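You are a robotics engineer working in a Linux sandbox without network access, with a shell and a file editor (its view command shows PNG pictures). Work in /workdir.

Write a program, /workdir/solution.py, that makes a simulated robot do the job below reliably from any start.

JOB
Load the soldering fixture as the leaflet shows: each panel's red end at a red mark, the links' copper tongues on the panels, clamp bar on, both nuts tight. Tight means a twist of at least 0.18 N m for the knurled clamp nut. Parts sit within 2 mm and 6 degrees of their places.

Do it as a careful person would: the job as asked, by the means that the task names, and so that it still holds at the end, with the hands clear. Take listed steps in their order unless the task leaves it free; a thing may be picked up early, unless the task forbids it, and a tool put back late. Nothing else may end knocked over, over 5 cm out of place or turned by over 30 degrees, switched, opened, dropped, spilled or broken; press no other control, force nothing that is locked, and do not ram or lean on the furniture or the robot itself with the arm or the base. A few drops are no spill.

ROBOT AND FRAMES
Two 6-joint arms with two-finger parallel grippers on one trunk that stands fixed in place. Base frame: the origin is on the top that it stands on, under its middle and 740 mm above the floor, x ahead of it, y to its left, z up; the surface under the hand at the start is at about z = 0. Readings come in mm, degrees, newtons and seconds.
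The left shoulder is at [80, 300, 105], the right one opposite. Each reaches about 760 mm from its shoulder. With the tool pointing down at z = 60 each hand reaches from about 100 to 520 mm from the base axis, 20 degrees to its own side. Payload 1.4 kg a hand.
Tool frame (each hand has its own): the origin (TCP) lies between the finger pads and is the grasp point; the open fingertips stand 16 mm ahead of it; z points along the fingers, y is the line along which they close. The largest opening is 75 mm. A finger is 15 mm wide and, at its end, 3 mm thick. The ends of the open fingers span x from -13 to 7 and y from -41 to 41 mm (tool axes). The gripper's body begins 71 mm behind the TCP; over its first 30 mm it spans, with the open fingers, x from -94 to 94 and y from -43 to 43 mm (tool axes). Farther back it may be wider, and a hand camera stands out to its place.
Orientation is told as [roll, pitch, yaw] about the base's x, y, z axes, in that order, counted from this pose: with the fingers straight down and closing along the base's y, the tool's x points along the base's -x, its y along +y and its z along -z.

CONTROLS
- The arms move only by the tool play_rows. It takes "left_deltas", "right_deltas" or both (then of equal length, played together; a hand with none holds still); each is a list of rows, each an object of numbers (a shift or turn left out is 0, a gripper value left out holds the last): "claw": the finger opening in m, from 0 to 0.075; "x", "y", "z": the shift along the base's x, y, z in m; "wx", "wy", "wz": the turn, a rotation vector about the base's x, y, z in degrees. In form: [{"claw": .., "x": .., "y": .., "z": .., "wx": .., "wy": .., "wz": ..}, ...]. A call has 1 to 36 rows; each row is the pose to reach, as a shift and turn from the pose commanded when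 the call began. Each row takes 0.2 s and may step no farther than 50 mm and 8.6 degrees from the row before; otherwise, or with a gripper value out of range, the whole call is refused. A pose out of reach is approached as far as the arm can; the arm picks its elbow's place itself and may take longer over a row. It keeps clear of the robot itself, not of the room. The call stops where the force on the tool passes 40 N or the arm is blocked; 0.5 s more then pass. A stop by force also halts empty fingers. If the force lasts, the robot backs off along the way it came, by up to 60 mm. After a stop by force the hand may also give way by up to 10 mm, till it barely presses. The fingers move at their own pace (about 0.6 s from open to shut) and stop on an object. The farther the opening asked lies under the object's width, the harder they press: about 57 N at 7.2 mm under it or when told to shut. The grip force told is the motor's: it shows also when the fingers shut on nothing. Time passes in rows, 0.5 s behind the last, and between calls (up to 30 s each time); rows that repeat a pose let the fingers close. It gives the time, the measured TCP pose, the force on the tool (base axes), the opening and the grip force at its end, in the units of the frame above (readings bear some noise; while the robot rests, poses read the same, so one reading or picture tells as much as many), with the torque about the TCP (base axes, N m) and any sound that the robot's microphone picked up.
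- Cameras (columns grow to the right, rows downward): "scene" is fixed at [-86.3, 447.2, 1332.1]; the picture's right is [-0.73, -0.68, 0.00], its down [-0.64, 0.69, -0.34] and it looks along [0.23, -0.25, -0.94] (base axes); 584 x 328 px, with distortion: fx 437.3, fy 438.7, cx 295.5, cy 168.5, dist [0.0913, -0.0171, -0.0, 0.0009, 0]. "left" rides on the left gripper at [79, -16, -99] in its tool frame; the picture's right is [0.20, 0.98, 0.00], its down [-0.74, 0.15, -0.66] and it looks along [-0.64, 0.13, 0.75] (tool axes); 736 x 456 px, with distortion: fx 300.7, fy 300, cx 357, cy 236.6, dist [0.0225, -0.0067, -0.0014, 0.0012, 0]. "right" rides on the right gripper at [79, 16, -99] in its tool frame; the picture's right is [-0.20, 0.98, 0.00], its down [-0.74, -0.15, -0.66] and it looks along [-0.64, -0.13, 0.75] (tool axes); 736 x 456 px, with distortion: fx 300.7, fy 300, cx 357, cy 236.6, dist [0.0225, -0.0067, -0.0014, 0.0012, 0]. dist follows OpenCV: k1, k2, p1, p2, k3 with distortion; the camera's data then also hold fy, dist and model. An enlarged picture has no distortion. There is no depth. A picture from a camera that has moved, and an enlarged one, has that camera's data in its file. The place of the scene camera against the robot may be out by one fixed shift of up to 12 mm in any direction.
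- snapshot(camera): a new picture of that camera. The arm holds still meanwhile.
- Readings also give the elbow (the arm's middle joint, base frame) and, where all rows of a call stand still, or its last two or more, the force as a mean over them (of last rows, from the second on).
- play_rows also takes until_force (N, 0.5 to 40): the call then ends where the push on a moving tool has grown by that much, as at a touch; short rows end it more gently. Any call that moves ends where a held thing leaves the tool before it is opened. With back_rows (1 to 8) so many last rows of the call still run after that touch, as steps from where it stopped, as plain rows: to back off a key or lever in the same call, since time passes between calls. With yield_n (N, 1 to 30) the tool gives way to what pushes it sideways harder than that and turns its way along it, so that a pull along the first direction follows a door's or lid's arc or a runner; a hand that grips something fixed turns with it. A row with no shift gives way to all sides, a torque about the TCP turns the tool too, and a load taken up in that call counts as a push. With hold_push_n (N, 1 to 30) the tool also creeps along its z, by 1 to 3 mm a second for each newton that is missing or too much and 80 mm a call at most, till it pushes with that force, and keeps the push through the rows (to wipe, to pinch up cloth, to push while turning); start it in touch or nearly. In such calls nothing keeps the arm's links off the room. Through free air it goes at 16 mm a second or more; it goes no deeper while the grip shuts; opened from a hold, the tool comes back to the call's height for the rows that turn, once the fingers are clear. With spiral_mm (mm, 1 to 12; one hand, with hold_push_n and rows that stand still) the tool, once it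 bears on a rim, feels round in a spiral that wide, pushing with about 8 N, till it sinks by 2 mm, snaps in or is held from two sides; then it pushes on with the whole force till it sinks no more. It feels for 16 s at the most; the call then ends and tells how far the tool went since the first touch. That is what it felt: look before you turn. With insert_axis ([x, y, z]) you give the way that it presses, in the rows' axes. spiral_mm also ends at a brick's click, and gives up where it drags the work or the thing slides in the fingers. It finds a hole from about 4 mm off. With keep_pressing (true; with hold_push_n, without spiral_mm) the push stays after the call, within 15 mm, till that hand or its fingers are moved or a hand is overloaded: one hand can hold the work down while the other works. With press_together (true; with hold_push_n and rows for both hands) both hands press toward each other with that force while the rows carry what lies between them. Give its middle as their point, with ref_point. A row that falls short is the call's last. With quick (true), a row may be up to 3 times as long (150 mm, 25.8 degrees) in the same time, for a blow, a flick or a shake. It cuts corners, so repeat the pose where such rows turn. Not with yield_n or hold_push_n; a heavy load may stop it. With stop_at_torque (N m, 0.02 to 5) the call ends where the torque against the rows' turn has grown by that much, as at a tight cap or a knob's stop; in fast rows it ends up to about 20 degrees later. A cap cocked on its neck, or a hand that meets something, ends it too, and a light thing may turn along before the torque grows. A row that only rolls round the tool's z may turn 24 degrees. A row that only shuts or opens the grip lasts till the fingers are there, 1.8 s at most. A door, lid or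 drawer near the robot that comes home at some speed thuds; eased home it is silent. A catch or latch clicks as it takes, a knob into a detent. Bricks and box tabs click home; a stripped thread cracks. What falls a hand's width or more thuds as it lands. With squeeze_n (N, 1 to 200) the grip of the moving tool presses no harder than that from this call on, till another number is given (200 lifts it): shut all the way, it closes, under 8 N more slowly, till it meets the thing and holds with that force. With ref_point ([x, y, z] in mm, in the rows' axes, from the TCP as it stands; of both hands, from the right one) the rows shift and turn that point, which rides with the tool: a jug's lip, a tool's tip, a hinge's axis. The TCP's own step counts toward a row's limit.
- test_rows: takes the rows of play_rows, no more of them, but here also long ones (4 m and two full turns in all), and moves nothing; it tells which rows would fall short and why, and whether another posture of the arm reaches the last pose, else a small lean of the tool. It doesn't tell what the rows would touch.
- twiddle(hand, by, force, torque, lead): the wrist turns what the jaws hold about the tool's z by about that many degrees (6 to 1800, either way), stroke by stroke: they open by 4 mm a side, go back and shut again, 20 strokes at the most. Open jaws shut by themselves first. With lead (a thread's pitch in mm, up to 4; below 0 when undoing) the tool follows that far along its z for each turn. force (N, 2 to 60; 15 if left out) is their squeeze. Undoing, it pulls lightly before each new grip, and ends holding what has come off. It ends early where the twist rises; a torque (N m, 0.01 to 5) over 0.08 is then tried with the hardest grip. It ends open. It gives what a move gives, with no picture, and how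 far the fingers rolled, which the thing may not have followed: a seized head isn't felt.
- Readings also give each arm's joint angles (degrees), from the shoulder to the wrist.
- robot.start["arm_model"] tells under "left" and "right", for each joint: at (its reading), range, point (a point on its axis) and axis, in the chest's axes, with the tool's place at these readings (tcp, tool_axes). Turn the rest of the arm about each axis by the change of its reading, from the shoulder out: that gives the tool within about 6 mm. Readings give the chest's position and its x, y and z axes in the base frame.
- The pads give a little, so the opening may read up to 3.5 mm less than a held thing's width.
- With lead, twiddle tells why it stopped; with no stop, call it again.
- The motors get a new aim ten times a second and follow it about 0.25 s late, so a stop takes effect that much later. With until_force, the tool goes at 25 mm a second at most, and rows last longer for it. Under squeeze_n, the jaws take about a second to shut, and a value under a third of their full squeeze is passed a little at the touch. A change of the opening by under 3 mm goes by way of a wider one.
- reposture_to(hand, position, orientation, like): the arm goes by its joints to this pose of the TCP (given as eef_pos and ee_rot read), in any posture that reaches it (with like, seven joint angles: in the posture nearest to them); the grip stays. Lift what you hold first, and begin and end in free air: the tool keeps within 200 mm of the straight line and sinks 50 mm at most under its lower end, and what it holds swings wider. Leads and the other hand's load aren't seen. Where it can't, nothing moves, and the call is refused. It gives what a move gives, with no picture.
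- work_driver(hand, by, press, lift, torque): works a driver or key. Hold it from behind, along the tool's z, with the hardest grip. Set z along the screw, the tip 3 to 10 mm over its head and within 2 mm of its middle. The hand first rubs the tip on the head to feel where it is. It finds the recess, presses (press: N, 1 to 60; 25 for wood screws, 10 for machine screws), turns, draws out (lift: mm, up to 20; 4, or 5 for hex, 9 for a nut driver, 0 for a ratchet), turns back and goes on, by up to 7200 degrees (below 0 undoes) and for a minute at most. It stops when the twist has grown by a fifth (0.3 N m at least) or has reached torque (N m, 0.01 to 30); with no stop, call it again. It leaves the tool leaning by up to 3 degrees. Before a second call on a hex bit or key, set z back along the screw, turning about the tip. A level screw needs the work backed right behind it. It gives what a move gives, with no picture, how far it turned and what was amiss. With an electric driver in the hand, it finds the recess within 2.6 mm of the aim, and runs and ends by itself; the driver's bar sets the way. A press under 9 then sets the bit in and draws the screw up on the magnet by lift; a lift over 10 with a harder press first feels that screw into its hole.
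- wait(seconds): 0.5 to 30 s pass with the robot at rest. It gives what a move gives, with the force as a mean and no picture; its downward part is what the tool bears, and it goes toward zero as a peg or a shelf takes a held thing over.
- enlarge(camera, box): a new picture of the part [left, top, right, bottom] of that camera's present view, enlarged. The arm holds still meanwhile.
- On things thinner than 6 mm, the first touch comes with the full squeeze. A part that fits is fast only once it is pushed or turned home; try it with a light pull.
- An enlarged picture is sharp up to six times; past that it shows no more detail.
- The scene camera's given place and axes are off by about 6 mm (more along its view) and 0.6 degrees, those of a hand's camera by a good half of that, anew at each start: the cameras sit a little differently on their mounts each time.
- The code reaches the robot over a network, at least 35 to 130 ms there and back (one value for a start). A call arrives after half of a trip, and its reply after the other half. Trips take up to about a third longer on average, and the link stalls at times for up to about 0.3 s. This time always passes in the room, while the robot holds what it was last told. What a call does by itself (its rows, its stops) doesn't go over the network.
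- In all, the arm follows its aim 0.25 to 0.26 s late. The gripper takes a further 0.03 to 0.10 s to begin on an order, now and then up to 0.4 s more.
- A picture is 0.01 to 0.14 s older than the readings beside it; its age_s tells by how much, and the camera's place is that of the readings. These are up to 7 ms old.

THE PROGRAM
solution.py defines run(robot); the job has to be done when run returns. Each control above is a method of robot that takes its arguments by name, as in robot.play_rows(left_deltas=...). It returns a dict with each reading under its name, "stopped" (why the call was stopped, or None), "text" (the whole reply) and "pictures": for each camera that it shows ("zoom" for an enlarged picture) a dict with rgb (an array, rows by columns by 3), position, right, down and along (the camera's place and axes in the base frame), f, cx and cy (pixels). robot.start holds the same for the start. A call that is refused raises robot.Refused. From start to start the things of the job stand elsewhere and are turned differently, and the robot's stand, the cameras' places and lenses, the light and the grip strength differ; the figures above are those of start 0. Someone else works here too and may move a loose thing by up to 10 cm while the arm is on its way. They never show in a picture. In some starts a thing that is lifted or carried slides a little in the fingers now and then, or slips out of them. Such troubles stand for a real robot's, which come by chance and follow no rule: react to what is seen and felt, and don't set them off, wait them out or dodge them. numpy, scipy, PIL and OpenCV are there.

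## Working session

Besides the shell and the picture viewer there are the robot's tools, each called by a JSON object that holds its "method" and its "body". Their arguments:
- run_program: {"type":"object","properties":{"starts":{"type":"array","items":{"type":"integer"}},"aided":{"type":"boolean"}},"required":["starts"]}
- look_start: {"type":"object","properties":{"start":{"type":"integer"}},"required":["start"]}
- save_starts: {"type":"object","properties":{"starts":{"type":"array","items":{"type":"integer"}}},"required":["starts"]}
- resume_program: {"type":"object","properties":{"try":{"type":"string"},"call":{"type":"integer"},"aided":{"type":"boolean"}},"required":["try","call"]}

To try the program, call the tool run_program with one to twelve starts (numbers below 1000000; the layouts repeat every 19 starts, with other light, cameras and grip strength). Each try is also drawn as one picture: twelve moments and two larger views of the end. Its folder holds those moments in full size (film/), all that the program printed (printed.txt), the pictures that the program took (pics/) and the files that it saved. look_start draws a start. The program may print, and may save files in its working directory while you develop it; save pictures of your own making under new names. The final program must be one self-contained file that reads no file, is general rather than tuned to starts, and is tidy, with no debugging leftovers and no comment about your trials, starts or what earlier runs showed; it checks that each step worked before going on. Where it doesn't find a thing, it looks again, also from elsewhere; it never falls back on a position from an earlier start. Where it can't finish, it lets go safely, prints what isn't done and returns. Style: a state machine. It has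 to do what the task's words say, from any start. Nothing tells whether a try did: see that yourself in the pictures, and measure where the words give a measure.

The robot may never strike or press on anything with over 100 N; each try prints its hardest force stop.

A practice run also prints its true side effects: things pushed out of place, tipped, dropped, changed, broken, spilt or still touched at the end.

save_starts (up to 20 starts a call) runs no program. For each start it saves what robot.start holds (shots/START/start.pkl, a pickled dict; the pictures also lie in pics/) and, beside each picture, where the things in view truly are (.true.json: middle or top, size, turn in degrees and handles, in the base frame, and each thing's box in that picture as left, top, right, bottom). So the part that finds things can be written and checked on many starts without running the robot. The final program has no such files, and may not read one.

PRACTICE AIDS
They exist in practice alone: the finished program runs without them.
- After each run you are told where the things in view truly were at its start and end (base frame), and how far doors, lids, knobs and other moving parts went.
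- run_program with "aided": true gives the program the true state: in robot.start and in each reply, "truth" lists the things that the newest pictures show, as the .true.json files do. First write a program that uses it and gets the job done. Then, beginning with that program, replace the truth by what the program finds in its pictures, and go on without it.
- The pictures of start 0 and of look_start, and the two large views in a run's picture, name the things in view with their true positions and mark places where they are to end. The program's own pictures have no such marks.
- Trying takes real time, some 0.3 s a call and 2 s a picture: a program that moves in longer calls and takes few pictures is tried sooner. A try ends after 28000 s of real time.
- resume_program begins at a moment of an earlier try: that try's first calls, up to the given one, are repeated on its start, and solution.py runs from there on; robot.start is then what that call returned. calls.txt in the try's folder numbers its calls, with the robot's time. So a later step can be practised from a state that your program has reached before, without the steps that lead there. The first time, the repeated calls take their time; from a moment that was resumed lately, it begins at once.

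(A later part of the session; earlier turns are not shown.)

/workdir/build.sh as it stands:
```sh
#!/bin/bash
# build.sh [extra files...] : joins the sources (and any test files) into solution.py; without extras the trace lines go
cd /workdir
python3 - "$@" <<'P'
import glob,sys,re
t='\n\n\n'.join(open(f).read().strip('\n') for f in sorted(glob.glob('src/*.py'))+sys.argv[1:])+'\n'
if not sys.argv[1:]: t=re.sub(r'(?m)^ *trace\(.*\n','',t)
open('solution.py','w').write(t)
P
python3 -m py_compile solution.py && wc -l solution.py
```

{"method": "run_program", "body": {"starts": [105,106,107,108,109,110,112,113,115,116,123,130]}}

```text
start 105: the program ran to its end; ended at 975 s after 868 calls; force stops 0; side effects: none; picture: runs/070_start105/film.png
truly, at the start (base frame, mm): red-tipped solar panel middle [115.0, 156.0, 17.0], turned -97.0 degrees; red-tipped solar panel middle [103.0, 65.0, 17.0], turned 83.0 degrees; red-tipped solar panel middle [178.0, 148.0, 17.0], turned 83.0 degrees; red-tipped solar panel middle [166.0, 57.0, 17.0], turned -97.0 degrees; red-tipped solar panel middle [236.0, 94.0, 17.0], turned -97.0 degrees; tab link middle [136.0, -537.0, 11.0], turned 168.0 degrees; tab link middle [202.0, -603.0, 15.0], turned -99.0 degrees; tab link middle [273.0, -508.0, 15.0], turned -99.0 degrees; tab link middle [256.0, -612.0, 15.0], turned -99.0 degrees; clamp bar middle [435.0, -185.0, 6.0], turned 95.0 degrees; knurled clamp nut middle [323.0, -572.0, 12.0], turned 178.0 degrees; knurled clamp nut middle [280.0, -688.0, 9.0], turned -121.0 degrees; leaflet middle [586.0, -199.0, 133.0], turned -87.0 degrees; black parts tray middle [267.0, -560.0, 5.0], turned -99.0 degrees; panel rest middle [172.0, 102.0, 8.0],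 turned -97.0 degrees
truly, at the end (base frame, mm): red-tipped solar panel middle [262.0, -248.0, 22.0], turned 180.0 degrees; red-tipped solar panel middle [262.0, -306.0, 22.0], turned 0.0 degrees; red-tipped solar panel middle [262.0, -190.0, 22.0], turned 0.0 degrees; red-tipped solar panel middle [262.0, -132.0, 22.0], turned 179.0 degrees; red-tipped solar panel middle [262.0, -74.0, 22.0], turned 0.0 degrees; tab link middle [297.0, -103.0, 23.0], turned -90.0 degrees; tab link middle [228.0, -277.0, 23.0], turned 90.0 degrees; tab link middle [228.0, -161.0, 23.0], turned 90.0 degrees; tab link middle [296.0, -219.0, 23.0], turned -90.0 degrees; clamp bar middle [262.0, -189.0, 29.0], turned 90.0 degrees; knurled clamp nut middle [262.0, -32.0, 43.0], turned -176.0 degrees; knurled clamp nut middle [262.0, -348.0, 43.0], turned 95.0 degrees; black parts tray middle [267.0, -561.0, 5.0], turned -99.0 degrees; panel rest middle [172.0, 102.0, 8.0], turned -97.0 degrees; leaflet middle [586.0, -199.0, 133.0], turned -87.0 degrees
The fixture is loaded and both nuts are tight.

start 106: the program ran to its end; ended at 846 s after 760 calls; force stops 0; side effects: none; picture: runs/070_start106/film.png
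truly, at the start (base frame, mm): red-tipped solar panel middle [187.0, 208.0, 17.0], turned -92.0 degrees; red-tipped solar panel middle [184.0, 116.0, 17.0], turned 88.0 degrees; red-tipped solar panel middle [251.0, 205.0, 17.0], turned 88.0 degrees; red-tipped solar panel middle [248.0, 113.0, 17.0], turned -92.0 degrees; red-tipped solar panel middle [313.0, 157.0, 17.0], turned -92.0 degrees; tab link middle [154.0, -449.0, 15.0], turned -102.0 degrees; tab link middle [131.0, -552.0, 15.0], turned -102.0 degrees; tab link middle [208.0, -460.0, 15.0], turned -102.0 degrees; tab link middle [185.0, -564.0, 15.0], turned -102.0 degrees; clamp bar middle [348.0, -202.0, 6.0], turned 91.0 degrees; knurled clamp nut middle [319.0, -412.0, 9.0], turned -129.0 degrees; knurled clamp nut middle [451.0, -407.0, 8.0], turned -14.0 degrees; leaflet middle [559.0, -131.0, 133.0], turned -92.0 degrees; panel rest middle [249.0, 159.0, 8.0], turned -92.0 degrees; black parts tray middle [199.0, -513.0, 5.0], turned -102.0 degrees
truly, at the end (base frame, mm): red-tipped solar panel middle [262.0, -74.0, 22.0], turned 0.0 degrees; red-tipped solar panel middle [262.0, -306.0, 22.0], turned 0.0 degrees; red-tipped solar panel middle [262.0, -190.0, 22.0], turned 0.0 degrees; red-tipped solar panel middle [262.0, -248.0, 22.0], turned 180.0 degrees; red-tipped solar panel middle [262.0, -132.0, 22.0], turned 180.0 degrees; tab link middle [227.0, -161.0, 23.0], turned 90.0 degrees; tab link middle [228.0, -277.0, 23.0], turned 90.0 degrees; tab link middle [297.0, -103.0, 23.0], turned -89.0 degrees; tab link middle [296.0, -219.0, 23.0], turned -90.0 degrees; clamp bar middle [262.0, -190.0, 29.0], turned 90.0 degrees; knurled clamp nut middle [262.0, -32.0, 43.0], turned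 -122.0 degrees; knurled clamp nut middle [262.0, -348.0, 43.0], turned 28.0 degrees; black parts tray middle [199.0, -513.0, 5.0], turned -102.0 degrees; panel rest middle [249.0, 159.0, 8.0], turned -92.0 degrees
The fixture is loaded and both nuts are tight.

start 107: the program ran to its end; ended at 892 s after 690 calls; force stops 0; side effects: none; picture: runs/070_start107/film.png
truly, at the start (base frame, mm): red-tipped solar panel middle [218.0, 309.0, 17.0], turned -106.0 degrees; red-tipped solar panel middle [194.0, 221.0, 17.0], turned 74.0 degrees; red-tipped solar panel middle [280.0, 292.0, 17.0], turned 74.0 degrees; red-tipped solar panel middle [255.0, 204.0, 17.0], turned -106.0 degrees; red-tipped solar panel middle [329.0, 231.0, 17.0], turned -106.0 degrees; tab link middle [218.0, -378.0, 15.0], turned -111.0 degrees; tab link middle [180.0, -477.0, 15.0], turned -111.0 degrees; tab link middle [269.0, -398.0, 15.0], turned -111.0 degrees; tab link middle [231.0, -497.0, 15.0], turned -111.0 degrees; clamp bar middle [396.0, -84.0, 6.0], turned -110.0 degrees; knurled clamp nut middle [369.0, -285.0, 8.0], turned 164.0 degrees; knurled clamp nut middle [315.0, -512.0, 12.0], turned 37.0 degrees; panel rest middle [268.0, 248.0, 8.0], turned -106.0 degrees; black parts tray middle [253.0, -448.0, 5.0], turned -111.0 degrees; leaflet middle [591.0, -58.0, 133.0], turned -90.0 degrees
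truly, at the end (base frame, mm): red-tipped solar panel middle [262.0, -90.0, 22.0], turned 0.0 degrees; red-tipped solar panel middle [262.0, -206.0, 22.0], turned 0.0 degrees; red-tipped solar panel middle [262.0, -32.0, 22.0], turned -180.0 degrees; red-tipped solar panel middle [262.0, 26.0, 22.0], turned 0.0 degrees; red-tipped solar panel middle [262.0, -148.0, 22.0], turned 180.0 degrees; tab link middle [297.0, -3.0, 23.0], turned -90.0 degrees; tab link middle [228.0, -177.0, 23.0], turned 89.0 degrees; tab link middle [297.0, -119.0, 23.0], turned -90.0 degrees; tab link middle [227.0, -61.0, 23.0], turned 90.0 degrees; clamp bar middle [262.0, -90.0, 29.0], turned -90.0 degrees; knurled clamp nut middle [262.0, -248.0, 43.0], turned 53.0 degrees; knurled clamp nut middle [262.0, 68.0, 43.0], turned 62.0 degrees; black parts tray middle [253.0, -448.0, 5.0], turned -111.0 degrees; panel rest middle [268.0, 248.0, 8.0], turned -106.0 degrees
The fixture is loaded and both nuts are tight.

start 108: the program ran to its end; ended at 922 s after 1007 calls; force stops 0; side effects: none; picture: runs/070_start108/film.png
truly, at the start (base frame, mm): red-tipped solar panel middle [252.0, 362.0, 17.0], turned -55.0 degrees; red-tipped solar panel middle [304.0, 286.0, 17.0], turned 125.0 degrees; red-tipped solar panel middle [304.0, 398.0, 17.0], turned 125.0 degrees; red-tipped solar panel middle [357.0, 323.0, 17.0], turned -55.0 degrees; red-tipped solar panel middle [383.0, 397.0, 17.0], turned -55.0 degrees; tab link middle [182.0, -292.0, 15.0], turned -96.0 degrees; tab link middle [228.0, -439.0, 15.0], turned 165.0 degrees; tab link middle [237.0, -298.0, 15.0], turned -96.0 degrees; tab link middle [198.0, -389.0, 15.0], turned 22.0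 degrees; clamp bar middle [364.0, -28.0, 6.0], turned 80.0 degrees; knurled clamp nut middle [449.0, -226.0, 8.0], turned 75.0 degrees; knurled clamp nut middle [433.0, -350.0, 8.0], turned -1.0 degrees; panel rest middle [330.0, 361.0, 8.0], turned -55.0 degrees; black parts tray middle [234.0, -351.0, 5.0], turned -96.0 degrees; leaflet middle [589.0, 29.0, 133.0], turned -92.0 degrees
truly, at the end (base frame, mm): red-tipped solar panel middle [262.0, 126.0, 22.0], turned 0.0 degrees; red-tipped solar panel middle [262.0, -48.0, 22.0], turned -180.0 degrees; red-tipped solar panel middle [262.0, 68.0, 22.0], turned 180.0 degrees; red-tipped solar panel middle [262.0, 10.0, 22.0], turned 0.0 degrees; red-tipped solar panel middle [262.0, -106.0, 22.0], turned 0.0 degrees; tab link middle [297.0, -19.0, 23.0], turned -90.0 degrees; tab link middle [297.0, 97.0, 23.0], turned -90.0 degrees; tab link middle [228.0, 39.0, 23.0], turned 90.0 degrees; tab link middle [228.0, -77.0, 23.0], turned 90.0 degrees; clamp bar middle [263.0, 10.0, 29.0], turned 90.0 degrees; knurled clamp nut middle [262.0, 168.0, 43.0], turned 85.0 degrees; knurled clamp nut middle [262.0, -148.0, 43.0], turned 80.0 degrees; black parts tray middle [234.0, -351.0, 5.0], turned -96.0 degrees; panel rest middle [330.0, 361.0, 8.0], turned -55.0 degrees
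The fixture is loaded and both nuts are tight.

start 109: the program ran to its end; ended at 965 s after 853 calls; force stops 0; side effects: none; picture: runs/070_start109/film.png
truly, at the start (base frame, mm): red-tipped solar panel middle [237.0, 240.0, 17.0], turned -115.0 degrees; red-tipped solar panel middle [198.0, 156.0, 17.0], turned 65.0 degrees; red-tipped solar panel middle [295.0, 213.0, 17.0], turned 65.0 degrees; red-tipped solar panel middle [256.0, 130.0, 17.0], turned -115.0 degrees; red-tipped solar panel middle [334.0, 145.0, 17.0], turned -115.0 degrees; tab link middle [127.0, -494.0, 15.0], turned -85.0 degrees; tab link middle [166.0, -586.0, 15.0], turned 171.0 degrees; tab link middle [217.0, -472.0, 15.0], turned -52.0 degrees; tab link middle [347.0, -582.0, 11.0], turned -174.0 degrees; clamp bar middle [356.0, -219.0, 6.0], turned -84.0 degrees; knurled clamp nut middle [345.0, -459.0, 8.0], turned -7.0 degrees; knurled clamp nut middle [430.0, -570.0, 8.0], turned 51.0 degrees; black parts tray middle [189.0, -542.0, 5.0], turned -85.0 degrees; panel rest middle [276.0, 171.0, 8.0], turned -115.0 degrees
truly, at the end (base frame, mm): red-tipped solar panel middle [262.0, -190.0, 22.0], turned 0.0 degrees; red-tipped solar panel middle [262.0, -306.0, 22.0], turned 0.0 degrees; red-tipped solar panel middle [262.0, -74.0, 22.0], turned 0.0 degrees; red-tipped solar panel middle [262.0, -248.0, 22.0], turned -180.0 degrees; red-tipped solar panel middle [262.0, -132.0, 22.0], turned 180.0 degrees; tab link middle [296.0, -219.0, 23.0], turned -90.0 degrees; tab link middle [228.0, -277.0, 23.0], turned 90.0 degrees; tab link middle [227.0, -161.0, 23.0], turned 90.0 degrees; tab link middle [296.0, -103.0, 23.0], turned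 -90.0 degrees; clamp bar middle [263.0, -191.0, 29.0], turned -90.0 degrees; knurled clamp nut middle [262.0, -32.0, 43.0], turned 110.0 degrees; knurled clamp nut middle [262.0, -348.0, 43.0], turned -75.0 degrees; black parts tray middle [189.0, -542.0, 5.0], turned -85.0 degrees; panel rest middle [276.0, 171.0, 8.0], turned -115.0 degrees; leaflet middle [546.0, -218.0, 133.0], turned -96.0 degrees
The fixture is loaded and both nuts are tight.

start 110: the program ran to its end; ended at 881 s after 859 calls; force stops 0; side effects: none; picture: runs/070_start110/film.png
truly, at the start (base frame, mm): red-tipped solar panel middle [217.0, 354.0, 17.0], turned -88.0 degrees; red-tipped solar panel middle [220.0, 262.0, 17.0], turned 92.0 degrees; red-tipped solar panel middle [281.0, 356.0, 17.0], turned 92.0 degrees; red-tipped solar panel middle [284.0, 264.0, 17.0], turned -88.0 degrees; red-tipped solar panel middle [346.0, 312.0, 17.0], turned -88.0 degrees; tab link middle [252.0, -321.0, 15.0], turned 91.0 degrees; tab link middle [171.0, -235.0, 11.0], turned -31.0 degrees; tab link middle [326.0, -282.0, 15.0], turned -88.0 degrees; tab link middle [329.0, -387.0, 15.0], turned -88.0 degrees; clamp bar middle [396.0, 31.0, 6.0], turned 80.0 degrees; knurled clamp nut middle [376.0, -183.0, 8.0], turned -44.0 degrees; knurled clamp nut middle [398.0, -333.0, 12.0], turned -2.0 degrees; black parts tray middle [329.0, -334.0, 5.0], turned -88.0 degrees; panel rest middle [283.0, 310.0, 8.0], turned -88.0 degrees; leaflet middle [576.0, -100.0, 133.0], turned -86.0 degrees
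truly, at the end (base frame, mm): red-tipped solar panel middle [262.0, 68.0, 22.0], turned -180.0 degrees; red-tipped solar panel middle [262.0, -48.0, 22.0], turned 180.0 degrees; red-tipped solar panel middle [262.0, 126.0, 22.0], turned 0.0 degrees; red-tipped solar panel middle [262.0, -106.0, 22.0], turned 0.0 degrees; red-tipped solar panel middle [262.0, 10.0, 22.0], turned 0.0 degrees; tab link middle [228.0, 39.0, 23.0], turned 90.0 degrees; tab link middle [227.0, -77.0, 23.0], turned 90.0 degrees; tab link middle [297.0, 97.0, 23.0], turned -90.0 degrees; tab link middle [297.0, -19.0, 23.0], turned -90.0 degrees; clamp bar middle [263.0, 11.0, 29.0], turned 90.0 degrees; knurled clamp nut middle [262.0, -148.0, 43.0], turned -127.0 degrees; knurled clamp nut middle [262.0, 168.0, 43.0], turned -69.0 degrees; black parts tray middle [329.0, -334.0, 5.0], turned -88.0 degrees; panel rest middle [283.0, 310.0, 8.0], turned -88.0 degrees
The fixture is loaded and both nuts are tight.

start 112: the program ran to its end; ended at 987 s after 722 calls; force stops 0; side effects: none; picture: runs/070_start112/film.png
truly, at the start (base frame, mm): red-tipped solar panel middle [321.0, 181.0, 17.0], turned -94.0 degrees; red-tipped solar panel middle [315.0, 89.0, 17.0], turned 86.0 degrees; red-tipped solar panel middle [385.0, 177.0, 17.0], turned 86.0 degrees; red-tipped solar panel middle [379.0, 85.0, 17.0], turned -94.0 degrees; red-tipped solar panel middle [446.0, 127.0, 17.0], turned -94.0 degrees; tab link middle [221.0, -495.0, 15.0], turned -17.0 degrees; tab link middle [178.0, -585.0, 15.0], turned -96.0 degrees; tab link middle [365.0, -377.0, 11.0], turned -14.0 degrees; tab link middle [242.0, -620.0, 15.0], turned 136.0 degrees;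 clamp bar middle [400.0, -163.0, 6.0], turned -97.0 degrees; knurled clamp nut middle [322.0, -476.0, 12.0], turned 73.0 degrees; knurled clamp nut middle [450.0, -521.0, 8.0], turned 173.0 degrees; leaflet middle [569.0, -205.0, 133.0], turned -96.0 degrees; panel rest middle [382.0, 131.0, 8.0], turned -94.0 degrees; black parts tray middle [240.0, -538.0, 5.0], turned -96.0 degrees
truly, at the end (base frame, mm): red-tipped solar panel middle [262.0, -132.0, 22.0], turned 180.0 degrees; red-tipped solar panel middle [262.0, -190.0, 22.0], turned 0.0 degrees; red-tipped solar panel middle [262.0, -74.0, 22.0], turned 0.0 degrees; red-tipped solar panel middle [262.0, -248.0, 22.0], turned -180.0 degrees; red-tipped solar panel middle [262.0, -306.0, 22.0], turned 0.0 degrees; tab link middle [296.0, -219.0, 23.0], turned -90.0 degrees; tab link middle [227.0, -161.0, 23.0], turned 90.0 degrees; tab link middle [227.0, -277.0, 23.0], turned 90.0 degrees; tab link middle [297.0, -103.0, 23.0], turned -90.0 degrees; clamp bar middle [263.0, -191.0, 29.0], turned -90.0 degrees; knurled clamp nut middle [262.0, -348.0, 43.0], turned 22.0 degrees; knurled clamp nut middle [262.0, -32.0, 43.0], turned 111.0 degrees; black parts tray middle [240.0, -538.0, 5.0], turned -96.0 degrees; panel rest middle [382.0, 131.0, 8.0], turned -94.0 degrees; leaflet middle [569.0, -205.0, 133.0], turned -96.0 degrees
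Setback with the link between panels 1 and 2: the part is not where it was.
The fixture is loaded and both nuts are tight.

start 113: the program ran to its end; ended at 890 s after 712 calls; force stops 1, the hardest at 43 N; side effects: none; picture: runs/070_start113/film.png
truly, at the start (base frame, mm): red-tipped solar panel middle [263.0, 354.0, 17.0], turned -64.0 degrees; red-tipped solar panel middle [303.0, 272.0, 17.0], turned 116.0 degrees; red-tipped solar panel middle [320.0, 383.0, 17.0], turned 116.0 degrees; red-tipped solar panel middle [361.0, 300.0, 17.0], turned -64.0 degrees; red-tipped solar panel middle [398.0, 370.0, 17.0], turned -64.0 degrees; tab link middle [248.0, -243.0, 15.0], turned -104.0 degrees; tab link middle [302.0, -257.0, 15.0], turned -104.0 degrees; tab link middle [292.0, -380.0, 15.0], turned 16.0 degrees; clamp bar middle [424.0, 27.0, 6.0], turned -95.0 degrees; knurled clamp nut middle [449.0, -236.0, 8.0], turned 103.0 degrees; knurled clamp nut middle [359.0, -385.0, 12.0], turned 88.0 degrees; panel rest middle [340.0, 341.0, 8.0], turned -64.0 degrees; black parts tray middle [291.0, -309.0, 5.0], turned -104.0 degrees; leaflet middle [589.0, -10.0, 133.0], turned -92.0 degrees
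truly, at the end (base frame, mm): red-tipped solar panel middle [262.0, 126.0, 22.0], turned 0.0 degrees; red-tipped solar panel middle [262.0, -48.0, 22.0], turned 180.0 degrees; red-tipped solar panel middle [262.0, 68.0, 22.0], turned 180.0 degrees; red-tipped solar panel middle [262.0, 10.0, 22.0], turned 0.0 degrees; red-tipped solar panel middle [262.0, -106.0, 22.0], turned 0.0 degrees; tab link middle [227.0, -77.0, 23.0], turned 90.0 degrees; tab link middle [296.0, -19.0, 23.0], turned -90.0 degrees; tab link middle [297.0, 97.0, 23.0], turned -90.0 degrees; tab link middle [227.0, 39.0, 23.0], turned 91.0 degrees; clamp bar middle [262.0, 9.0, 29.0], turned -90.0 degrees; knurled clamp nut middle [262.0, 168.0, 48.0], turned -6.0 degrees; knurled clamp nut middle [259.0, 221.0, 8.0], turned 95.0 degrees; panel rest middle [340.0, 341.0, 8.0], turned -64.0 degrees; black parts tray middle [291.0, -309.0, 5.0], turned -104.0 degrees
Setback with the nut beside panel 1: the nut is not on its stud.
Setback with the nut beside panel 1: the left arm was stopped in row 4 (left hand): the arm was blocked; the commanded pose is now the measured one.
Setback with the nut beside panel 1: the left arm was stopped in row 6 (left hand): the arm was blocked (hand on something outside); the commanded pose is now the measured one.
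Setback with the nut beside panel 1: the left arm was stopped in row 6 (left hand): the arm was blocked (hand on something outside); the commanded pose is now the measured one.
Setback with the nut beside panel 1: the left arm was stopped in row 5 (left hand): the force on the tool passed its limit at 43 N (the readings are from after the stop); the commanded pose is now the measured one.
Setback with the nut beside panel 1: the part is not where it was.
Setback with the nut beside panel 1: the left arm was stopped in row 7 (left hand): the arm was blocked (hand on something outside); the commanded pose is now the measured one.
Not done: nut beside panel 1, nut beside panel 5.

start 115: the program ran to its end; ended at 893 s after 735 calls; force stops 0; side effects: none; picture: runs/070_start115/film.png
truly, at the start (base frame, mm): red-tipped solar panel middle [304.0, 208.0, 17.0], turned -116.0 degrees; red-tipped solar panel middle [264.0, 125.0, 17.0], turned 64.0 degrees; red-tipped solar panel middle [361.0, 180.0, 17.0], turned 64.0 degrees; red-tipped solar panel middle [321.0, 97.0, 17.0], turned -116.0 degrees; red-tipped solar panel middle [399.0, 110.0, 17.0], turned -116.0 degrees; tab link middle [182.0, -554.0, 11.0], turned 24.0 degrees; tab link middle [245.0, -376.0, 12.0], turned -178.0 degrees; clamp bar middle [390.0, -213.0, 6.0], turned -86.0 degrees; knurled clamp nut middle [374.0, -476.0, 12.0], turned -72.0 degrees; leaflet middle [569.0, -253.0, 133.0], turned -95.0 degrees; panel rest middle [341.0, 138.0, 8.0], turned -116.0 degrees; black parts tray middle [316.0, -542.0, 5.0], turned -99.0 degrees
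truly, at the end (base frame, mm): red-tipped solar panel middle [262.0, -132.0, 22.0], turned 180.0 degrees; red-tipped solar panel middle [262.0, -190.0, 22.0], turned 0.0 degrees; red-tipped solar panel middle [262.0, -74.0, 22.0], turned 0.0 degrees; red-tipped solar panel middle [262.0, -248.0, 22.0], turned 179.0 degrees; red-tipped solar panel middle [262.0, -306.0, 22.0], turned 0.0 degrees; tab link middle [227.0, -161.0, 23.0], turned 90.0 degrees; tab link middle [227.0, -277.0, 23.0], turned 90.0 degrees; tab link middle [296.0, -103.0, 23.0], turned -90.0 degrees; tab link middle [297.0, -219.0, 23.0], turned -90.0 degrees; clamp bar middle [262.0, -191.0, 29.0], turned -90.0 degrees; knurled clamp nut middle [262.0, -32.0, 43.0], turned 46.0 degrees; knurled clamp nut middle [262.0, -348.0, 43.0], turned -38.0 degrees; black parts tray middle [316.0, -542.0, 5.0], turned -99.0 degrees; panel rest middle [341.0, 138.0, 8.0], turned -116.0 degrees; leaflet middle [569.0, -253.0, 133.0], turned -95.0 degrees
The fixture is loaded and both nuts are tight.

start 116: the program ran to its end; ended at 885 s after 813 calls; force stops 0; side effects: none; picture: runs/070_start116/film.png
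truly, at the start (base frame, mm): red-tipped solar panel middle [136.0, 186.0, 17.0], turned -103.0 degrees; red-tipped solar panel middle [115.0, 97.0, 17.0], turned 77.0 degrees; red-tipped solar panel middle [198.0, 172.0, 17.0], turned 77.0 degrees; red-tipped solar panel middle [177.0, 82.0, 17.0], turned -103.0 degrees; red-tipped solar panel middle [250.0, 113.0, 17.0], turned -103.0 degrees; tab link middle [178.0, -498.0, 15.0], turned -141.0 degrees; tab link middle [140.0, -581.0, 15.0], turned -112.0 degrees; tab link middle [269.0, -498.0, 15.0], turned -117.0 degrees; tab link middle [213.0, -587.0, 15.0], turned 82.0 degrees; clamp bar middle [359.0, -120.0, 6.0], turned -88.0 degrees; knurled clamp nut middle [455.0, -442.0, 8.0], turned -168.0 degrees; knurled clamp nut middle [260.0, -652.0, 12.0], turned -76.0 degrees; leaflet middle [559.0, -170.0, 133.0], turned -82.0 degrees; panel rest middle [188.0, 127.0, 8.0], turned -103.0 degrees; black parts tray middle [213.0, -554.0, 5.0], turned -112.0 degrees
truly, at the end (base frame, mm): red-tipped solar panel middle [262.0, -132.0, 22.0], turned 180.0 degrees; red-tipped solar panel middle [262.0, -306.0, 22.0], turned 0.0 degrees; red-tipped solar panel middle [262.0, -190.0, 22.0], turned 0.0 degrees; red-tipped solar panel middle [262.0, -248.0, 22.0], turned 180.0 degrees; red-tipped solar panel middle [262.0, -74.0, 22.0], turned 0.0 degrees; tab link middle [296.0, -219.0, 23.0], turned -90.0 degrees; tab link middle [228.0, -277.0, 23.0], turned 90.0 degrees; tab link middle [228.0, -161.0, 23.0], turned 90.0 degrees; tab link middle [296.0, -103.0, 23.0], turned -90.0 degrees; clamp bar middle [261.0, -191.0, 29.0], turned -90.0 degrees; knurled clamp nut middle [262.0, -348.0, 43.0],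 turned 50.0 degrees; knurled clamp nut middle [262.0, -32.0, 43.0], turned -17.0 degrees; black parts tray middle [213.0, -554.0, 5.0], turned -112.0 degrees; panel rest middle [188.0, 127.0, 8.0], turned -103.0 degrees; leaflet middle [559.0, -170.0, 133.0], turned -82.0 degrees
The fixture is loaded and both nuts are tight.

start 123: the program ran to its end; ended at 984 s after 870 calls; force stops 0; side effects: none; picture: runs/070_start123/film.png
truly, at the start (base frame, mm): red-tipped solar panel middle [273.0, 257.0, 17.0], turned -91.0 degrees; red-tipped solar panel middle [272.0, 165.0, 17.0], turned 89.0 degrees; red-tipped solar panel middle [337.0, 257.0, 17.0], turned 89.0 degrees; red-tipped solar panel middle [336.0, 165.0, 17.0], turned -91.0 degrees; red-tipped solar panel middle [401.0, 210.0, 17.0], turned -91.0 degrees; tab link middle [177.0, -347.0, 15.0], turned -94.0 degrees; tab link middle [169.0, -452.0, 15.0], turned -94.0 degrees; tab link middle [283.0, -337.0, 15.0], turned -9.0 degrees; tab link middle [204.0, -501.0, 16.0], turned 86.0 degrees; clamp bar middle [368.0, -188.0, 6.0], turned 90.0 degrees; knurled clamp nut middle [377.0, -415.0, 8.0], turned 28.0 degrees; knurled clamp nut middle [303.0, -510.0, 12.0], turned -5.0 degrees; panel rest middle [337.0, 211.0, 8.0], turned -91.0 degrees; leaflet middle [540.0, -123.0, 133.0], turned -93.0 degrees; black parts tray middle [230.0, -404.0, 5.0], turned -94.0 degrees
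truly, at the end (base frame, mm): red-tipped solar panel middle [262.0, 26.0, 22.0], turned 0.0 degrees; red-tipped solar panel middle [262.0, -206.0, 22.0], turned 0.0 degrees; red-tipped solar panel middle [262.0, -90.0, 22.0], turned 0.0 degrees; red-tipped solar panel middle [262.0, -148.0, 22.0], turned 180.0 degrees; red-tipped solar panel middle [262.0, -32.0, 22.0], turned 180.0 degrees; tab link middle [297.0, -3.0, 23.0], turned -90.0 degrees; tab link middle [228.0, -61.0, 23.0], turned 90.0 degrees; tab link middle [296.0, -119.0, 23.0], turned -90.0 degrees; tab link middle [228.0, -177.0, 23.0], turned 90.0 degrees; clamp bar middle [262.0, -90.0, 29.0], turned 90.0 degrees; knurled clamp nut middle [262.0, 68.0, 43.0], turned -8.0 degrees; knurled clamp nut middle [262.0, -248.0, 43.0], turned -62.0 degrees; black parts tray middle [230.0, -407.0, 5.0], turned -94.0 degrees; panel rest middle [337.0, 211.0, 8.0], turned -91.0 degrees
The fixture is loaded and both nuts are tight.

start 130: the program ran to its end; ended at 1048 s after 999 calls; force stops 1, the hardest at 40 N; side effects: none; picture: runs/070_start130/film.png
truly, at the start (base frame, mm): red-tipped solar panel middle [227.0, 239.0, 17.0], turned -118.0 degrees; red-tipped solar panel middle [183.0, 158.0, 17.0], turned 62.0 degrees; red-tipped solar panel middle [284.0, 209.0, 17.0], turned 62.0 degrees; red-tipped solar panel middle [240.0, 128.0, 17.0], turned -118.0 degrees; red-tipped solar panel middle [318.0, 138.0, 17.0], turned -118.0 degrees; tab link middle [146.0, -439.0, 16.0], turned -90.0 degrees; tab link middle [149.0, -585.0, 15.0], turned -90.0 degrees; tab link middle [208.0, -472.0, 15.0], turned 31.0 degrees; tab link middle [244.0, -593.0, 15.0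], turned 26.0 degrees; clamp bar middle [414.0, -186.0, 6.0], turned 102.0 degrees; knurled clamp nut middle [404.0, -436.0, 8.0], turned 158.0 degrees; knurled clamp nut middle [349.0, -431.0, 8.0], turned -50.0 degrees; panel rest middle [262.0, 168.0, 8.0], turned -118.0 degrees; leaflet middle [596.0, -190.0, 133.0], turned -90.0 degrees; black parts tray middle [207.0, -532.0, 5.0], turned -90.0 degrees
truly, at the end (base frame, mm): red-tipped solar panel middle [262.0, -74.0, 22.0], turned 0.0 degrees; red-tipped solar panel middle [262.0, -306.0, 22.0], turned 0.0 degrees; red-tipped solar panel middle [262.0, -132.0, 22.0], turned 180.0 degrees; red-tipped solar panel middle [262.0, -248.0, 22.0], turned 180.0 degrees; red-tipped solar panel middle [262.0, -190.0, 22.0], turned 0.0 degrees; tab link middle [227.0, -277.0, 23.0], turned 89.0 degrees; tab link middle [228.0, -161.0, 23.0], turned 90.0 degrees; tab link middle [296.0, -103.0, 23.0], turned -90.0 degrees; tab link middle [296.0, -219.0, 23.0], turned -90.0 degrees; clamp bar middle [263.0, -190.0, 29.0], turned 90.0 degrees; knurled clamp nut middle [262.0, -348.0, 43.0], turned -160.0 degrees; knurled clamp nut middle [262.0, -32.0, 43.0], turned -111.0 degrees; black parts tray middle [206.0, -521.0, 5.0], turned -88.0 degrees; panel rest middle [262.0, 168.0, 8.0], turned -118.0 degrees
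Setback with the link between panels 4 and 5: the right arm was stopped in row 2 (right hand): the force on the tool passed its limit at 40 N (the readings are from after the stop); the commanded pose is now the measured one.
The fixture is loaded and both nuts are tight.
```

```bash
cd /workdir && ls runs/070_start113 runs/070_start113/pics | tail -62 | tr '\n' ' '; echo; wc -l runs/070_start113/calls.txt; sed -n 590,712p runs/070_start113/calls.txt | cut -c1-90 | awk '{printf "%s | ", $0} END{print ""}' | cut -c1-5000
```

```text
637_zoom.json 637_zoom.png 639_zoom.json 639_zoom.png 641_zoom.json 641_zoom.png 643_zoom.json 643_zoom.png 645_zoom.json 645_zoom.png 650_zoom.json 650_zoom.png 667_left.json 667_left.png 670_left.json 670_left.png 672_left.json 672_left.png 674_left.json 674_left.png 676_left.json 676_left.png 678_left.json 678_left.png 681_left.json 681_left.png 684_left.json 684_left.png 686_left.json 686_left.png 688_left.json 688_left.png 690_left.json 690_left.png 693_right.json 693_right.png 695_right.json 695_right.png 697_right.json 697_right.png 700_left.json 700_left.png 703_left.json 703_left.png 724_left.json 724_left.png 737_zoom.json 737_zoom.png 742_zoom.json 742_zoom.png 744_zoom.json 744_zoom.png 746_zoom.json 746_zoom.png 748_zoom.json 748_zoom.png 750_zoom.json 750_zoom.png 752_zoom.json 752_zoom.png 757_zoom.json 757_zoom.png 
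712 runs/070_start113/calls.txt
590 731.4 s enlarge | 591 735.0 s play_rows | 592 735.1 s enlarge | 593 738.6 s play_rows | 594 738.7 s enlarge | 595 742.5 s play_rows | 596 742.5 s enlarge | 597 745.7 s play_rows | 598 748.7 s play_rows | 599 749.7 s play_rows | 600 749.8 s enlarge | 601 750.8 s play_rows | 602 752.4 s play_rows | 603 754.0 s play_rows | 604 755.0 s play_rows | 605 755.9 s play_rows | 606 756.0 s test_rows | 607 756.1 s test_rows | 608 756.2 s test_rows | 609 756.3 s test_rows | 610 756.4 s test_rows | 611 756.5 s test_rows | 612 756.5 s test_rows | 613 756.6 s test_rows | 614 756.7 s test_rows | 615 764.7 s play_rows | 616 767.7 s play_rows | 617 767.8 s snapshot | 618 769.5 s play_rows | 619 770.3 s play_rows | 620 770.4 s snapshot | 621 774.3 s play_rows | 622 774.4 s snapshot | 623 778.2 s play_rows | 624 778.2 s snapshot | 625 783.3 s play_rows | 626 783.3 s snapshot | 627 786.8 s play_rows | 628 786.9 s snapshot | 629 791.1 s play_rows | 630 791.1 s snapshot | 631 796.7 s play_rows | 632 798.9 s play_rows | 633 798.9 s snapshot | 634 803.2 s play_rows | 635 803.2 s snapshot | 636 808.2 s play_rows | 637 808.3 s snapshot | 638 813.6 s play_rows | 639 813.7 s snapshot | 640 816.1 s play_rows | 641 820.0 s play_rows | 642 820.1 s snapshot | 643 822.2 s play_rows | 644 822.2 s snapshot | 645 825.0 s play_rows | 646 825.1 s snapshot | 647 828.3 s play_rows | 648 830.5 s play_rows | 649 830.6 s snapshot | 650 834.4 s play_rows | 651 834.5 s snapshot | 652 835.6 s test_rows | 653 835.8 s test_rows | 654 835.8 s test_rows | 655 835.9 s test_rows | 656 836.0 s test_rows | 657 836.1 s test_rows | 658 836.2 s test_rows | 659 836.2 s test_rows | 660 836.3 s test_rows | 661 836.9 s test_rows | 662 837.0 s test_rows | 663 837.0 s test_rows | 664 837.1 s test_rows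 | 665 837.2 s test_rows | 666 837.3 s test_rows | 667 837.3 s test_rows | 668 837.4 s test_rows | 669 837.5 s test_rows | 670 842.8 s play_rows | 671 844.2 s play_rows | 672 844.3 s snapshot | 673 847.0 s play_rows | 674 847.1 s test_rows | 675 847.2 s test_rows | 676 847.2 s test_rows | 677 847.3 s test_rows | 678 847.4 s test_rows | 679 847.5 s test_rows | 680 847.6 s test_rows | 681 847.6 s test_rows | 682 847.7 s test_rows | 683 850.2 s play_rows | 684 851.0 s play_rows | 685 851.1 s enlarge | 686 852.1 s play_rows | 687 853.5 s play_rows | 688 854.5 s play_rows | 689 856.3 s play_rows | 690 856.3 s enlarge | 691 859.5 s play_rows | 692 859.5 s enlarge | 693 861.8 s play_rows | 694 861.9 s enlarge | 695 864.5 s play_rows | 696 864.6 s enlarge | 697 867.1 s play_rows | 698 867.2 s enlarge | 699 869.9 s play_rows | 700 870.0 s enlarge | 701 872.2 s play_rows | 702 878.9 s play_rows | 703 879.9 s play_rows | 704 879.9 s enlarge | 705 881.1 s play_rows | 706 882.6 s play_rows | 707 883.6 s play_rows | 708 884.6 s play_rows | 709 885.4 s play_rows | 710 886.4 s play_rows | 711 887.2 s play_rows | 712 890.4 s play_rows | 
```

View /workdir/runs/070_start113/film.png

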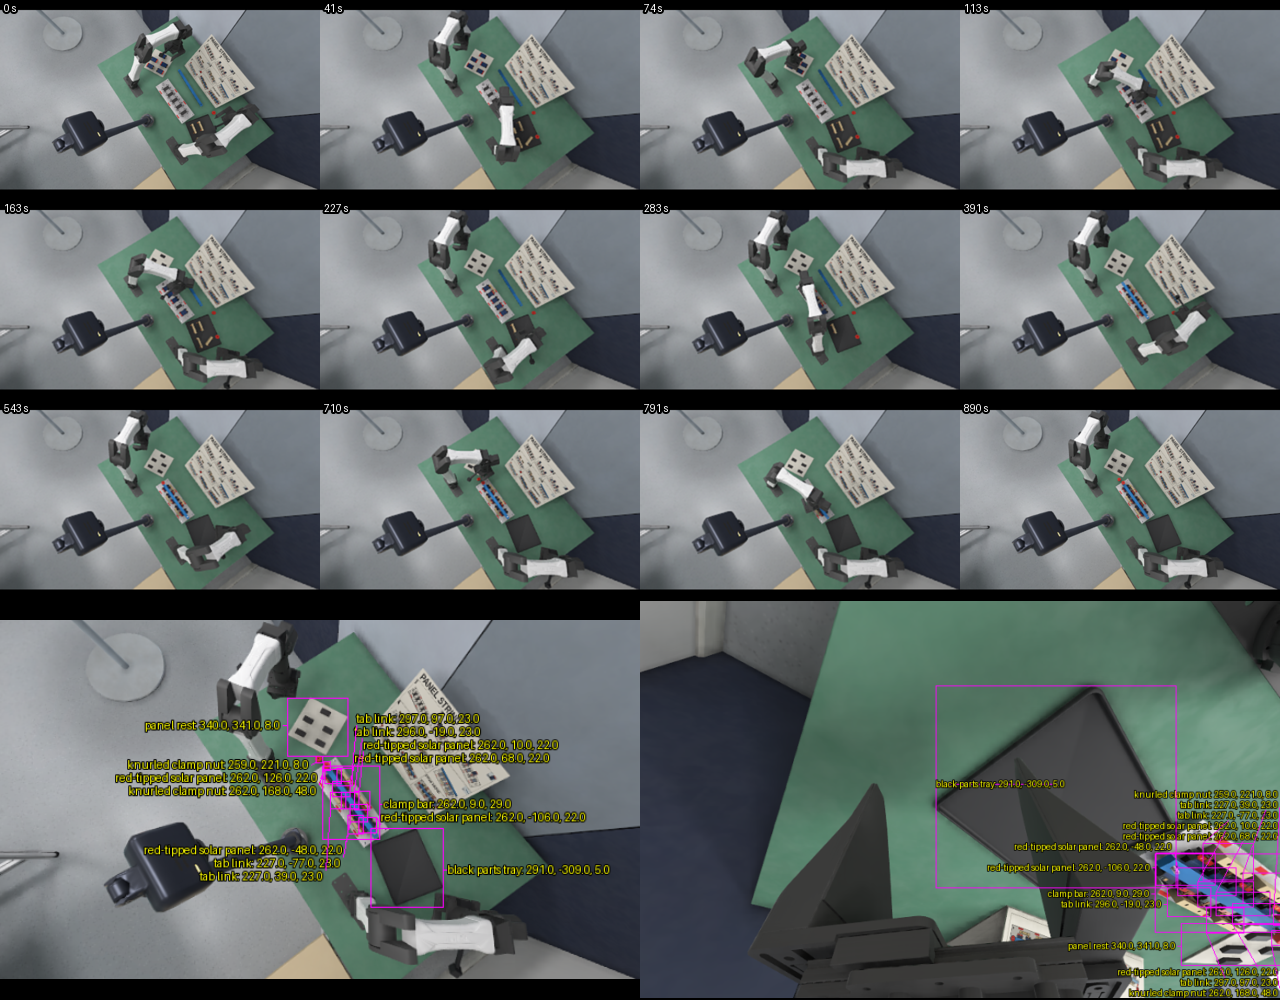

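```bash
cd /workdir && cat cfg.py; ./build.sh cfg.py rec.py; sed -n 75,211p src/g_bench.py
```

```text
CFG={}
2223 solution.py
    def open_places(self, kind):
        return [place for place in self.places if place.kind is kind and not place.filled]

    def lacks(self, kind):
        return len(self.loose(kind)) < len(self.open_places(kind))

    def pinned(self, place):
        """Whether a later part lies on this place's part, so that it cannot have left."""
        def lies_on_it(other):
            return other.kind is not LINKS or abs(other.pose[1, 3] - place.pose[1, 3]) < 40

        later = [other for other in self.places[self.places.index(place):] if other.kind is not place.kind]
        return place.kind is not LINKS and any(other.filled and lies_on_it(other) for other in later)

    def forget(self, part):
        self.parts = [other for other in self.parts if other is not part and self.open_places(other.kind)]

    def shape_with(self, places):
        """One shape of the fixture and the parts in these places, to be recognised as a whole."""
        solids = fixture_solids([place.pose[1, 3] for place in places if place.kind is PANELS])
        for place in places:
            for corners, material in place.kind.shape.solids:
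                look = STEEL if place.kind in (BARS, NUTS) else SHADED if material == DARK else material
                solids.append((apply(place.pose @ place.play, corners), look))
        return Shape(solids)

    def update_assembly(self):
        self.assembly = self.shape_with([place for place in self.places if place.filled])

    def sight_fixture(self, arm, view, others=(), learn=True):
        """The fixture's pose as this view has it; the sighting also refines the calibration."""
        for span in (7.5, 25):
            fit = locate(view, self.assembly, [self.fixture], (8, 8, 8, 1.5, 1.5, 1.5), others, span)
            trace("fixture", view, fit, self.fixture)
            if good(fit, 0.62 if span < 10 else 0.5, 60):
                if learn and good(fit, 0.8, 150):
                    self.calibration.add(arm, inverse(arm.mount @ fit.pose))
                    view.pose = arm.pose @ arm.mount
                return view.pose @ fit.pose
        raise Setback("the fixture is not seen where it should be")

    def shows_filled(self, view, fixture, place):
        """Whether a view from some way off shows a part in this place."""
        rest = self.shape_with([other for other in self.places if other.filled and other is not place])
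        fit = locate(view, place.kind.shape, [fixture @ place.pose], (0.7, 0.7, 0.7, 1, 1, 1), [(rest, fixture)])
        trace("  inspect " + place.name, view, fit, fixture @ place.pose)
        return good(fit, 0.5 if place.kind is BARS else 0.68, 20) and place.holds(fixture, fit.world, slack=0.4)

    def scan(self, view):
        """Notes the loose parts and the bare table that a view shows; gives the parts seen."""
        pixels = view.pixels(TABLE_CELLS)
        near = np.linalg.norm(TABLE_CELLS - place_of(view.pose), axis=2) < 2.2 * view.pose[2, 3]
        paint = np.where(view.inside(pixels, 6) & near, paint_of(view.colours(pixels)), NOTHING)
        self.bare = (self.bare | (paint == MAT)) & ~np.isin(paint, (RED, WOOD, BLUE, CELL))
        seen = []
        for kind in KINDS:
            filled = [place for place in self.places if place.kind is kind and (place.filled or place.screwing_arm)]
            expected, places = [part.pose for part in self.loose(kind)], self.open_places(kind)
            upset = any(place.setbacks >= 1 for place in self.places if place.kind is kind)
            for fit in kind.find(view, expected, upset) if places else ():
                red_mark = kind is NUTS and 60 < tilt_of(fit.world) < 120 and self.on_fixture(fit.world)
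                if not red_mark and all(kind.gap(self.fixture @ place.pose, fit.world) > 15 for place in filled):
                    seen.append(self.note(kind, fit, view))
                    trace("  seen " + kind.name, view, fit)
        # A part that fails to show right beside one that does is the same one, misjudged from afar.
        self.parts = [part for part in self.parts if part in seen or not any(
            other.kind is part.kind and part.kind.gap(other.pose, part.pose) < 45 for other in seen)]
        return seen

    def note(self, kind, fit, view):
        same = [part for part in self.loose(kind)
                if kind is BARS or kind.gap(part.pose, fit.world) < max(kind.width, 20)]
        part = same[0] if same else Part(kind, fit.world, -math.inf)
        self.parts = [other for other in self.parts if other not in same] + [part]
        if fit.merit > 0.8 * part.merit or fit.merit > 30 and kind.gap(part.pose, fit.world) > 12:
            part.pose, part.merit = fit.world, fit.merit
            part.rim = tray_rim(view, fit.world)
        return part

    def clearance(self, points, but):
        """How far these points stay from the fixture, its load, the other loose parts and the tray's rim."""
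        things = [(self.assembly, self.fixture)]
        things += [(part.kind.shape, part.pose) for part in self.parts if part is not but]
        to_rim = np.linalg.norm(points[:, None] - but.rim, axis=2).min() - 2 if len(but.rim) else math.inf
        return min(to_rim, *(shape.distance(apply(inverse(pose), points)) for shape, pose in things))

    def on_fixture(self, pose):
        return bool(np.all(np.abs(apply(inverse(self.fixture), place_of(pose))[:2]) < (75, 190)))

    def is_bare(self, points):
        cells = np.clip(np.round((points - TABLE_CELLS[0, 0])[:, :2] / GRID), 0, np.array(self.bare.shape) - 1)
        return self.bare[tuple(cells.astype(int).T)]

    def has_room(self, part, pose):
        """Whether a long part could lie so, on bare mat from end to end."""
        points = apply(pose, [(x, 0, 5) for x in np.linspace(-part.kind.radius, part.kind.radius, 25)])
        return self.is_bare(points).all() and self.clearance(points, part) > 20

    def free_spots(self, radius, but):
        """Points of the table with bare mat all round."""
        room = cv2.distanceTransform(np.pad(self.bare, 1).astype(np.uint8), cv2.DIST_L2, 5)[1:-1, 1:-1] * GRID
        spots = TABLE_CELLS[::2, ::2][room[::2, ::2] > radius]
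        return [spot for spot in spots
                if spot[0] < LEAFLET_FOOT and self.clearance(np.array([spot + 5 * UP]), but) > radius]


def tray_rim(view, pose):
    """Points of the black tray's rim round a part, also where the part hides it."""
    cells = np.moveaxis(np.mgrid[-48:49:2, -48:49:2, 8:9], 0, -1)[:, :, 0] + (*pose[:2, 3], 0)
    pixels = view.pixels(cells)
    paint = paint_of(view.colours(pixels))
    hidden = np.isfinite(cast_all(view.fingers, view.rays(pixels.reshape(-1, 2)))[0]).reshape(paint.shape)
    hidden |= ~view.inside(pixels, 8)

    def near(mask, size=5):
        return cv2.dilate(mask.astype(np.uint8), np.ones((size, size), np.uint8)) > 0

    dark = near(~near((paint != DARK) | near(hidden)))
    if dark.sum() < 60:
        return np.zeros((0, 3))
    tray = cv2.fillConvexPoly(np.zeros(dark.shape, np.uint8), cv2.convexHull(np.argwhere(dark)[:, ::-1]), 1) > 0
    return cells[tray & near(~tray) & ~near(hidden, 11)]


def tray_follows(before, after, link, lifted, suspected):
    """Whether the edge between tray and mat has moved with a link between two views of it."""
    cells = np.moveaxis(np.mgrid[-45:46:1.5, -60:61:1.5, 5:6], 0, -1)[:, :, 0]
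    samples, hidden = [], np.zeros(cells.shape[:2], np.uint8)
    for view, tray, held in ((before, link, link), (after, link, lifted), (after, lifted, lifted)):
        pixels = view.pixels(apply(tray, cells))
        depth, _ = cast_all(view.fingers + [(LINK, inverse(view.pose) @ held)], view.rays(pixels.reshape(-1, 2)))
        hidden |= np.isfinite(depth).reshape(hidden.shape) | ~view.inside(pixels)
        samples.append(paint_of(view.colours(pixels)) == MAT)
    shown = cv2.dilate(hidden, np.ones((5, 5), np.uint8)) == 0
    if_resting, if_following = (np.sum((sample != samples[0]) & shown) for sample in samples[1:])
    trace("follows", if_resting, if_following, shown.sum())
    return bool(if_resting > (0.4 if suspected else 1.0) * if_following + 12)
```

{"method": "run_program", "body": {"starts": [113,130]}}

```text
start 113: the program ran to its end; ended at 845 s after 608 calls; force stops 0; side effects: none; picture: runs/071_start113/film.png
truly, at the start (base frame, mm): red-tipped solar panel middle [263.0, 354.0, 17.0], turned -64.0 degrees; red-tipped solar panel middle [303.0, 272.0, 17.0], turned 116.0 degrees; red-tipped solar panel middle [320.0, 383.0, 17.0], turned 116.0 degrees; red-tipped solar panel middle [361.0, 300.0, 17.0], turned -64.0 degrees; red-tipped solar panel middle [398.0, 370.0, 17.0], turned -64.0 degrees; tab link middle [248.0, -243.0, 15.0], turned -104.0 degrees; tab link middle [302.0, -257.0, 15.0], turned -104.0 degrees; tab link middle [292.0, -380.0, 15.0], turned 16.0 degrees; clamp bar middle [424.0, 27.0, 6.0], turned -95.0 degrees; knurled clamp nut middle [449.0, -236.0, 8.0], turned 103.0 degrees; knurled clamp nut middle [359.0, -385.0, 12.0], turned 88.0 degrees; panel rest middle [340.0, 341.0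, 8.0], turned -64.0 degrees; black parts tray middle [291.0, -309.0, 5.0], turned -104.0 degrees; leaflet middle [589.0, -10.0, 133.0], turned -92.0 degrees
truly, at the end (base frame, mm): red-tipped solar panel middle [262.0, -48.0, 22.0], turned 180.0 degrees; red-tipped solar panel middle [262.0, 68.0, 22.0], turned 180.0 degrees; red-tipped solar panel middle [262.0, 10.0, 22.0], turned 0.0 degrees; red-tipped solar panel middle [262.0, 126.0, 22.0], turned 0.0 degrees; red-tipped solar panel middle [262.0, -106.0, 22.0], turned 0.0 degrees; tab link middle [228.0, -77.0, 23.0], turned 90.0 degrees; tab link middle [296.0, -19.0, 23.0], turned -90.0 degrees; tab link middle [296.0, 97.0, 23.0], turned -90.0 degrees; tab link middle [227.0, 39.0, 23.0], turned 90.0 degrees; clamp bar middle [263.0, 10.0, 29.0], turned -90.0 degrees; knurled clamp nut middle [262.0, 168.0, 43.0], turned -123.0 degrees; knurled clamp nut middle [262.0, -148.0, 43.0], turned -173.0 degrees; panel rest middle [340.0, 341.0, 8.0], turned -64.0 degrees; black parts tray middle [291.0, -309.0, 5.0], turned -104.0 degrees
The fixture is loaded and both nuts are tight.
real s 1281 cpu 81 calls 608

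start 130: the program ran to its end; ended at 1063 s after 998 calls; force stops 0; side effects: none; picture: runs/071_start130/film.png
truly, at the start (base frame, mm): red-tipped solar panel middle [227.0, 239.0, 17.0], turned -118.0 degrees; red-tipped solar panel middle [183.0, 158.0, 17.0], turned 62.0 degrees; red-tipped solar panel middle [284.0, 209.0, 17.0], turned 62.0 degrees; red-tipped solar panel middle [240.0, 128.0, 17.0], turned -118.0 degrees; red-tipped solar panel middle [318.0, 138.0, 17.0], turned -118.0 degrees; tab link middle [146.0, -439.0, 16.0], turned -90.0 degrees; tab link middle [149.0, -585.0, 15.0], turned -90.0 degrees; tab link middle [208.0, -472.0, 15.0], turned 31.0 degrees; tab link middle [244.0, -593.0, 15.0], turned 26.0 degrees; clamp bar middle [414.0, -186.0, 6.0], turned 102.0 degrees; knurled clamp nut middle [404.0, -436.0, 8.0], turned 158.0 degrees; knurled clamp nut middle [349.0, -431.0, 8.0], turned -50.0 degrees; panel rest middle [262.0, 168.0, 8.0], turned -118.0 degrees; leaflet middle [596.0, -190.0, 133.0], turned -90.0 degrees; black parts tray middle [207.0, -532.0, 5.0], turned -90.0 degrees
truly, at the end (base frame, mm): red-tipped solar panel middle [262.0, -74.0, 22.0], turned 0.0 degrees; red-tipped solar panel middle [262.0, -306.0, 22.0], turned 0.0 degrees; red-tipped solar panel middle [262.0, -132.0, 22.0], turned 180.0 degrees; red-tipped solar panel middle [262.0, -248.0, 22.0], turned -180.0 degrees; red-tipped solar panel middle [262.0, -190.0, 22.0], turned 0.0 degrees; tab link middle [228.0, -277.0, 23.0], turned 90.0 degrees; tab link middle [228.0, -161.0, 23.0], turned 90.0 degrees; tab link middle [297.0, -103.0, 23.0], turned -90.0 degrees; tab link middle [297.0, -219.0,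 23.0], turned -90.0 degrees; clamp bar middle [263.0, -190.0, 29.0], turned 90.0 degrees; knurled clamp nut middle [262.0, -32.0, 43.0], turned -89.0 degrees; knurled clamp nut middle [262.0, -348.0, 43.0], turned -99.0 degrees; black parts tray middle [202.0, -522.0, 5.0], turned -89.0 degrees; panel rest middle [262.0, 168.0, 8.0], turned -118.0 degrees
The fixture is loaded and both nuts are tight.
real s 1705 cpu 89 calls 998
```

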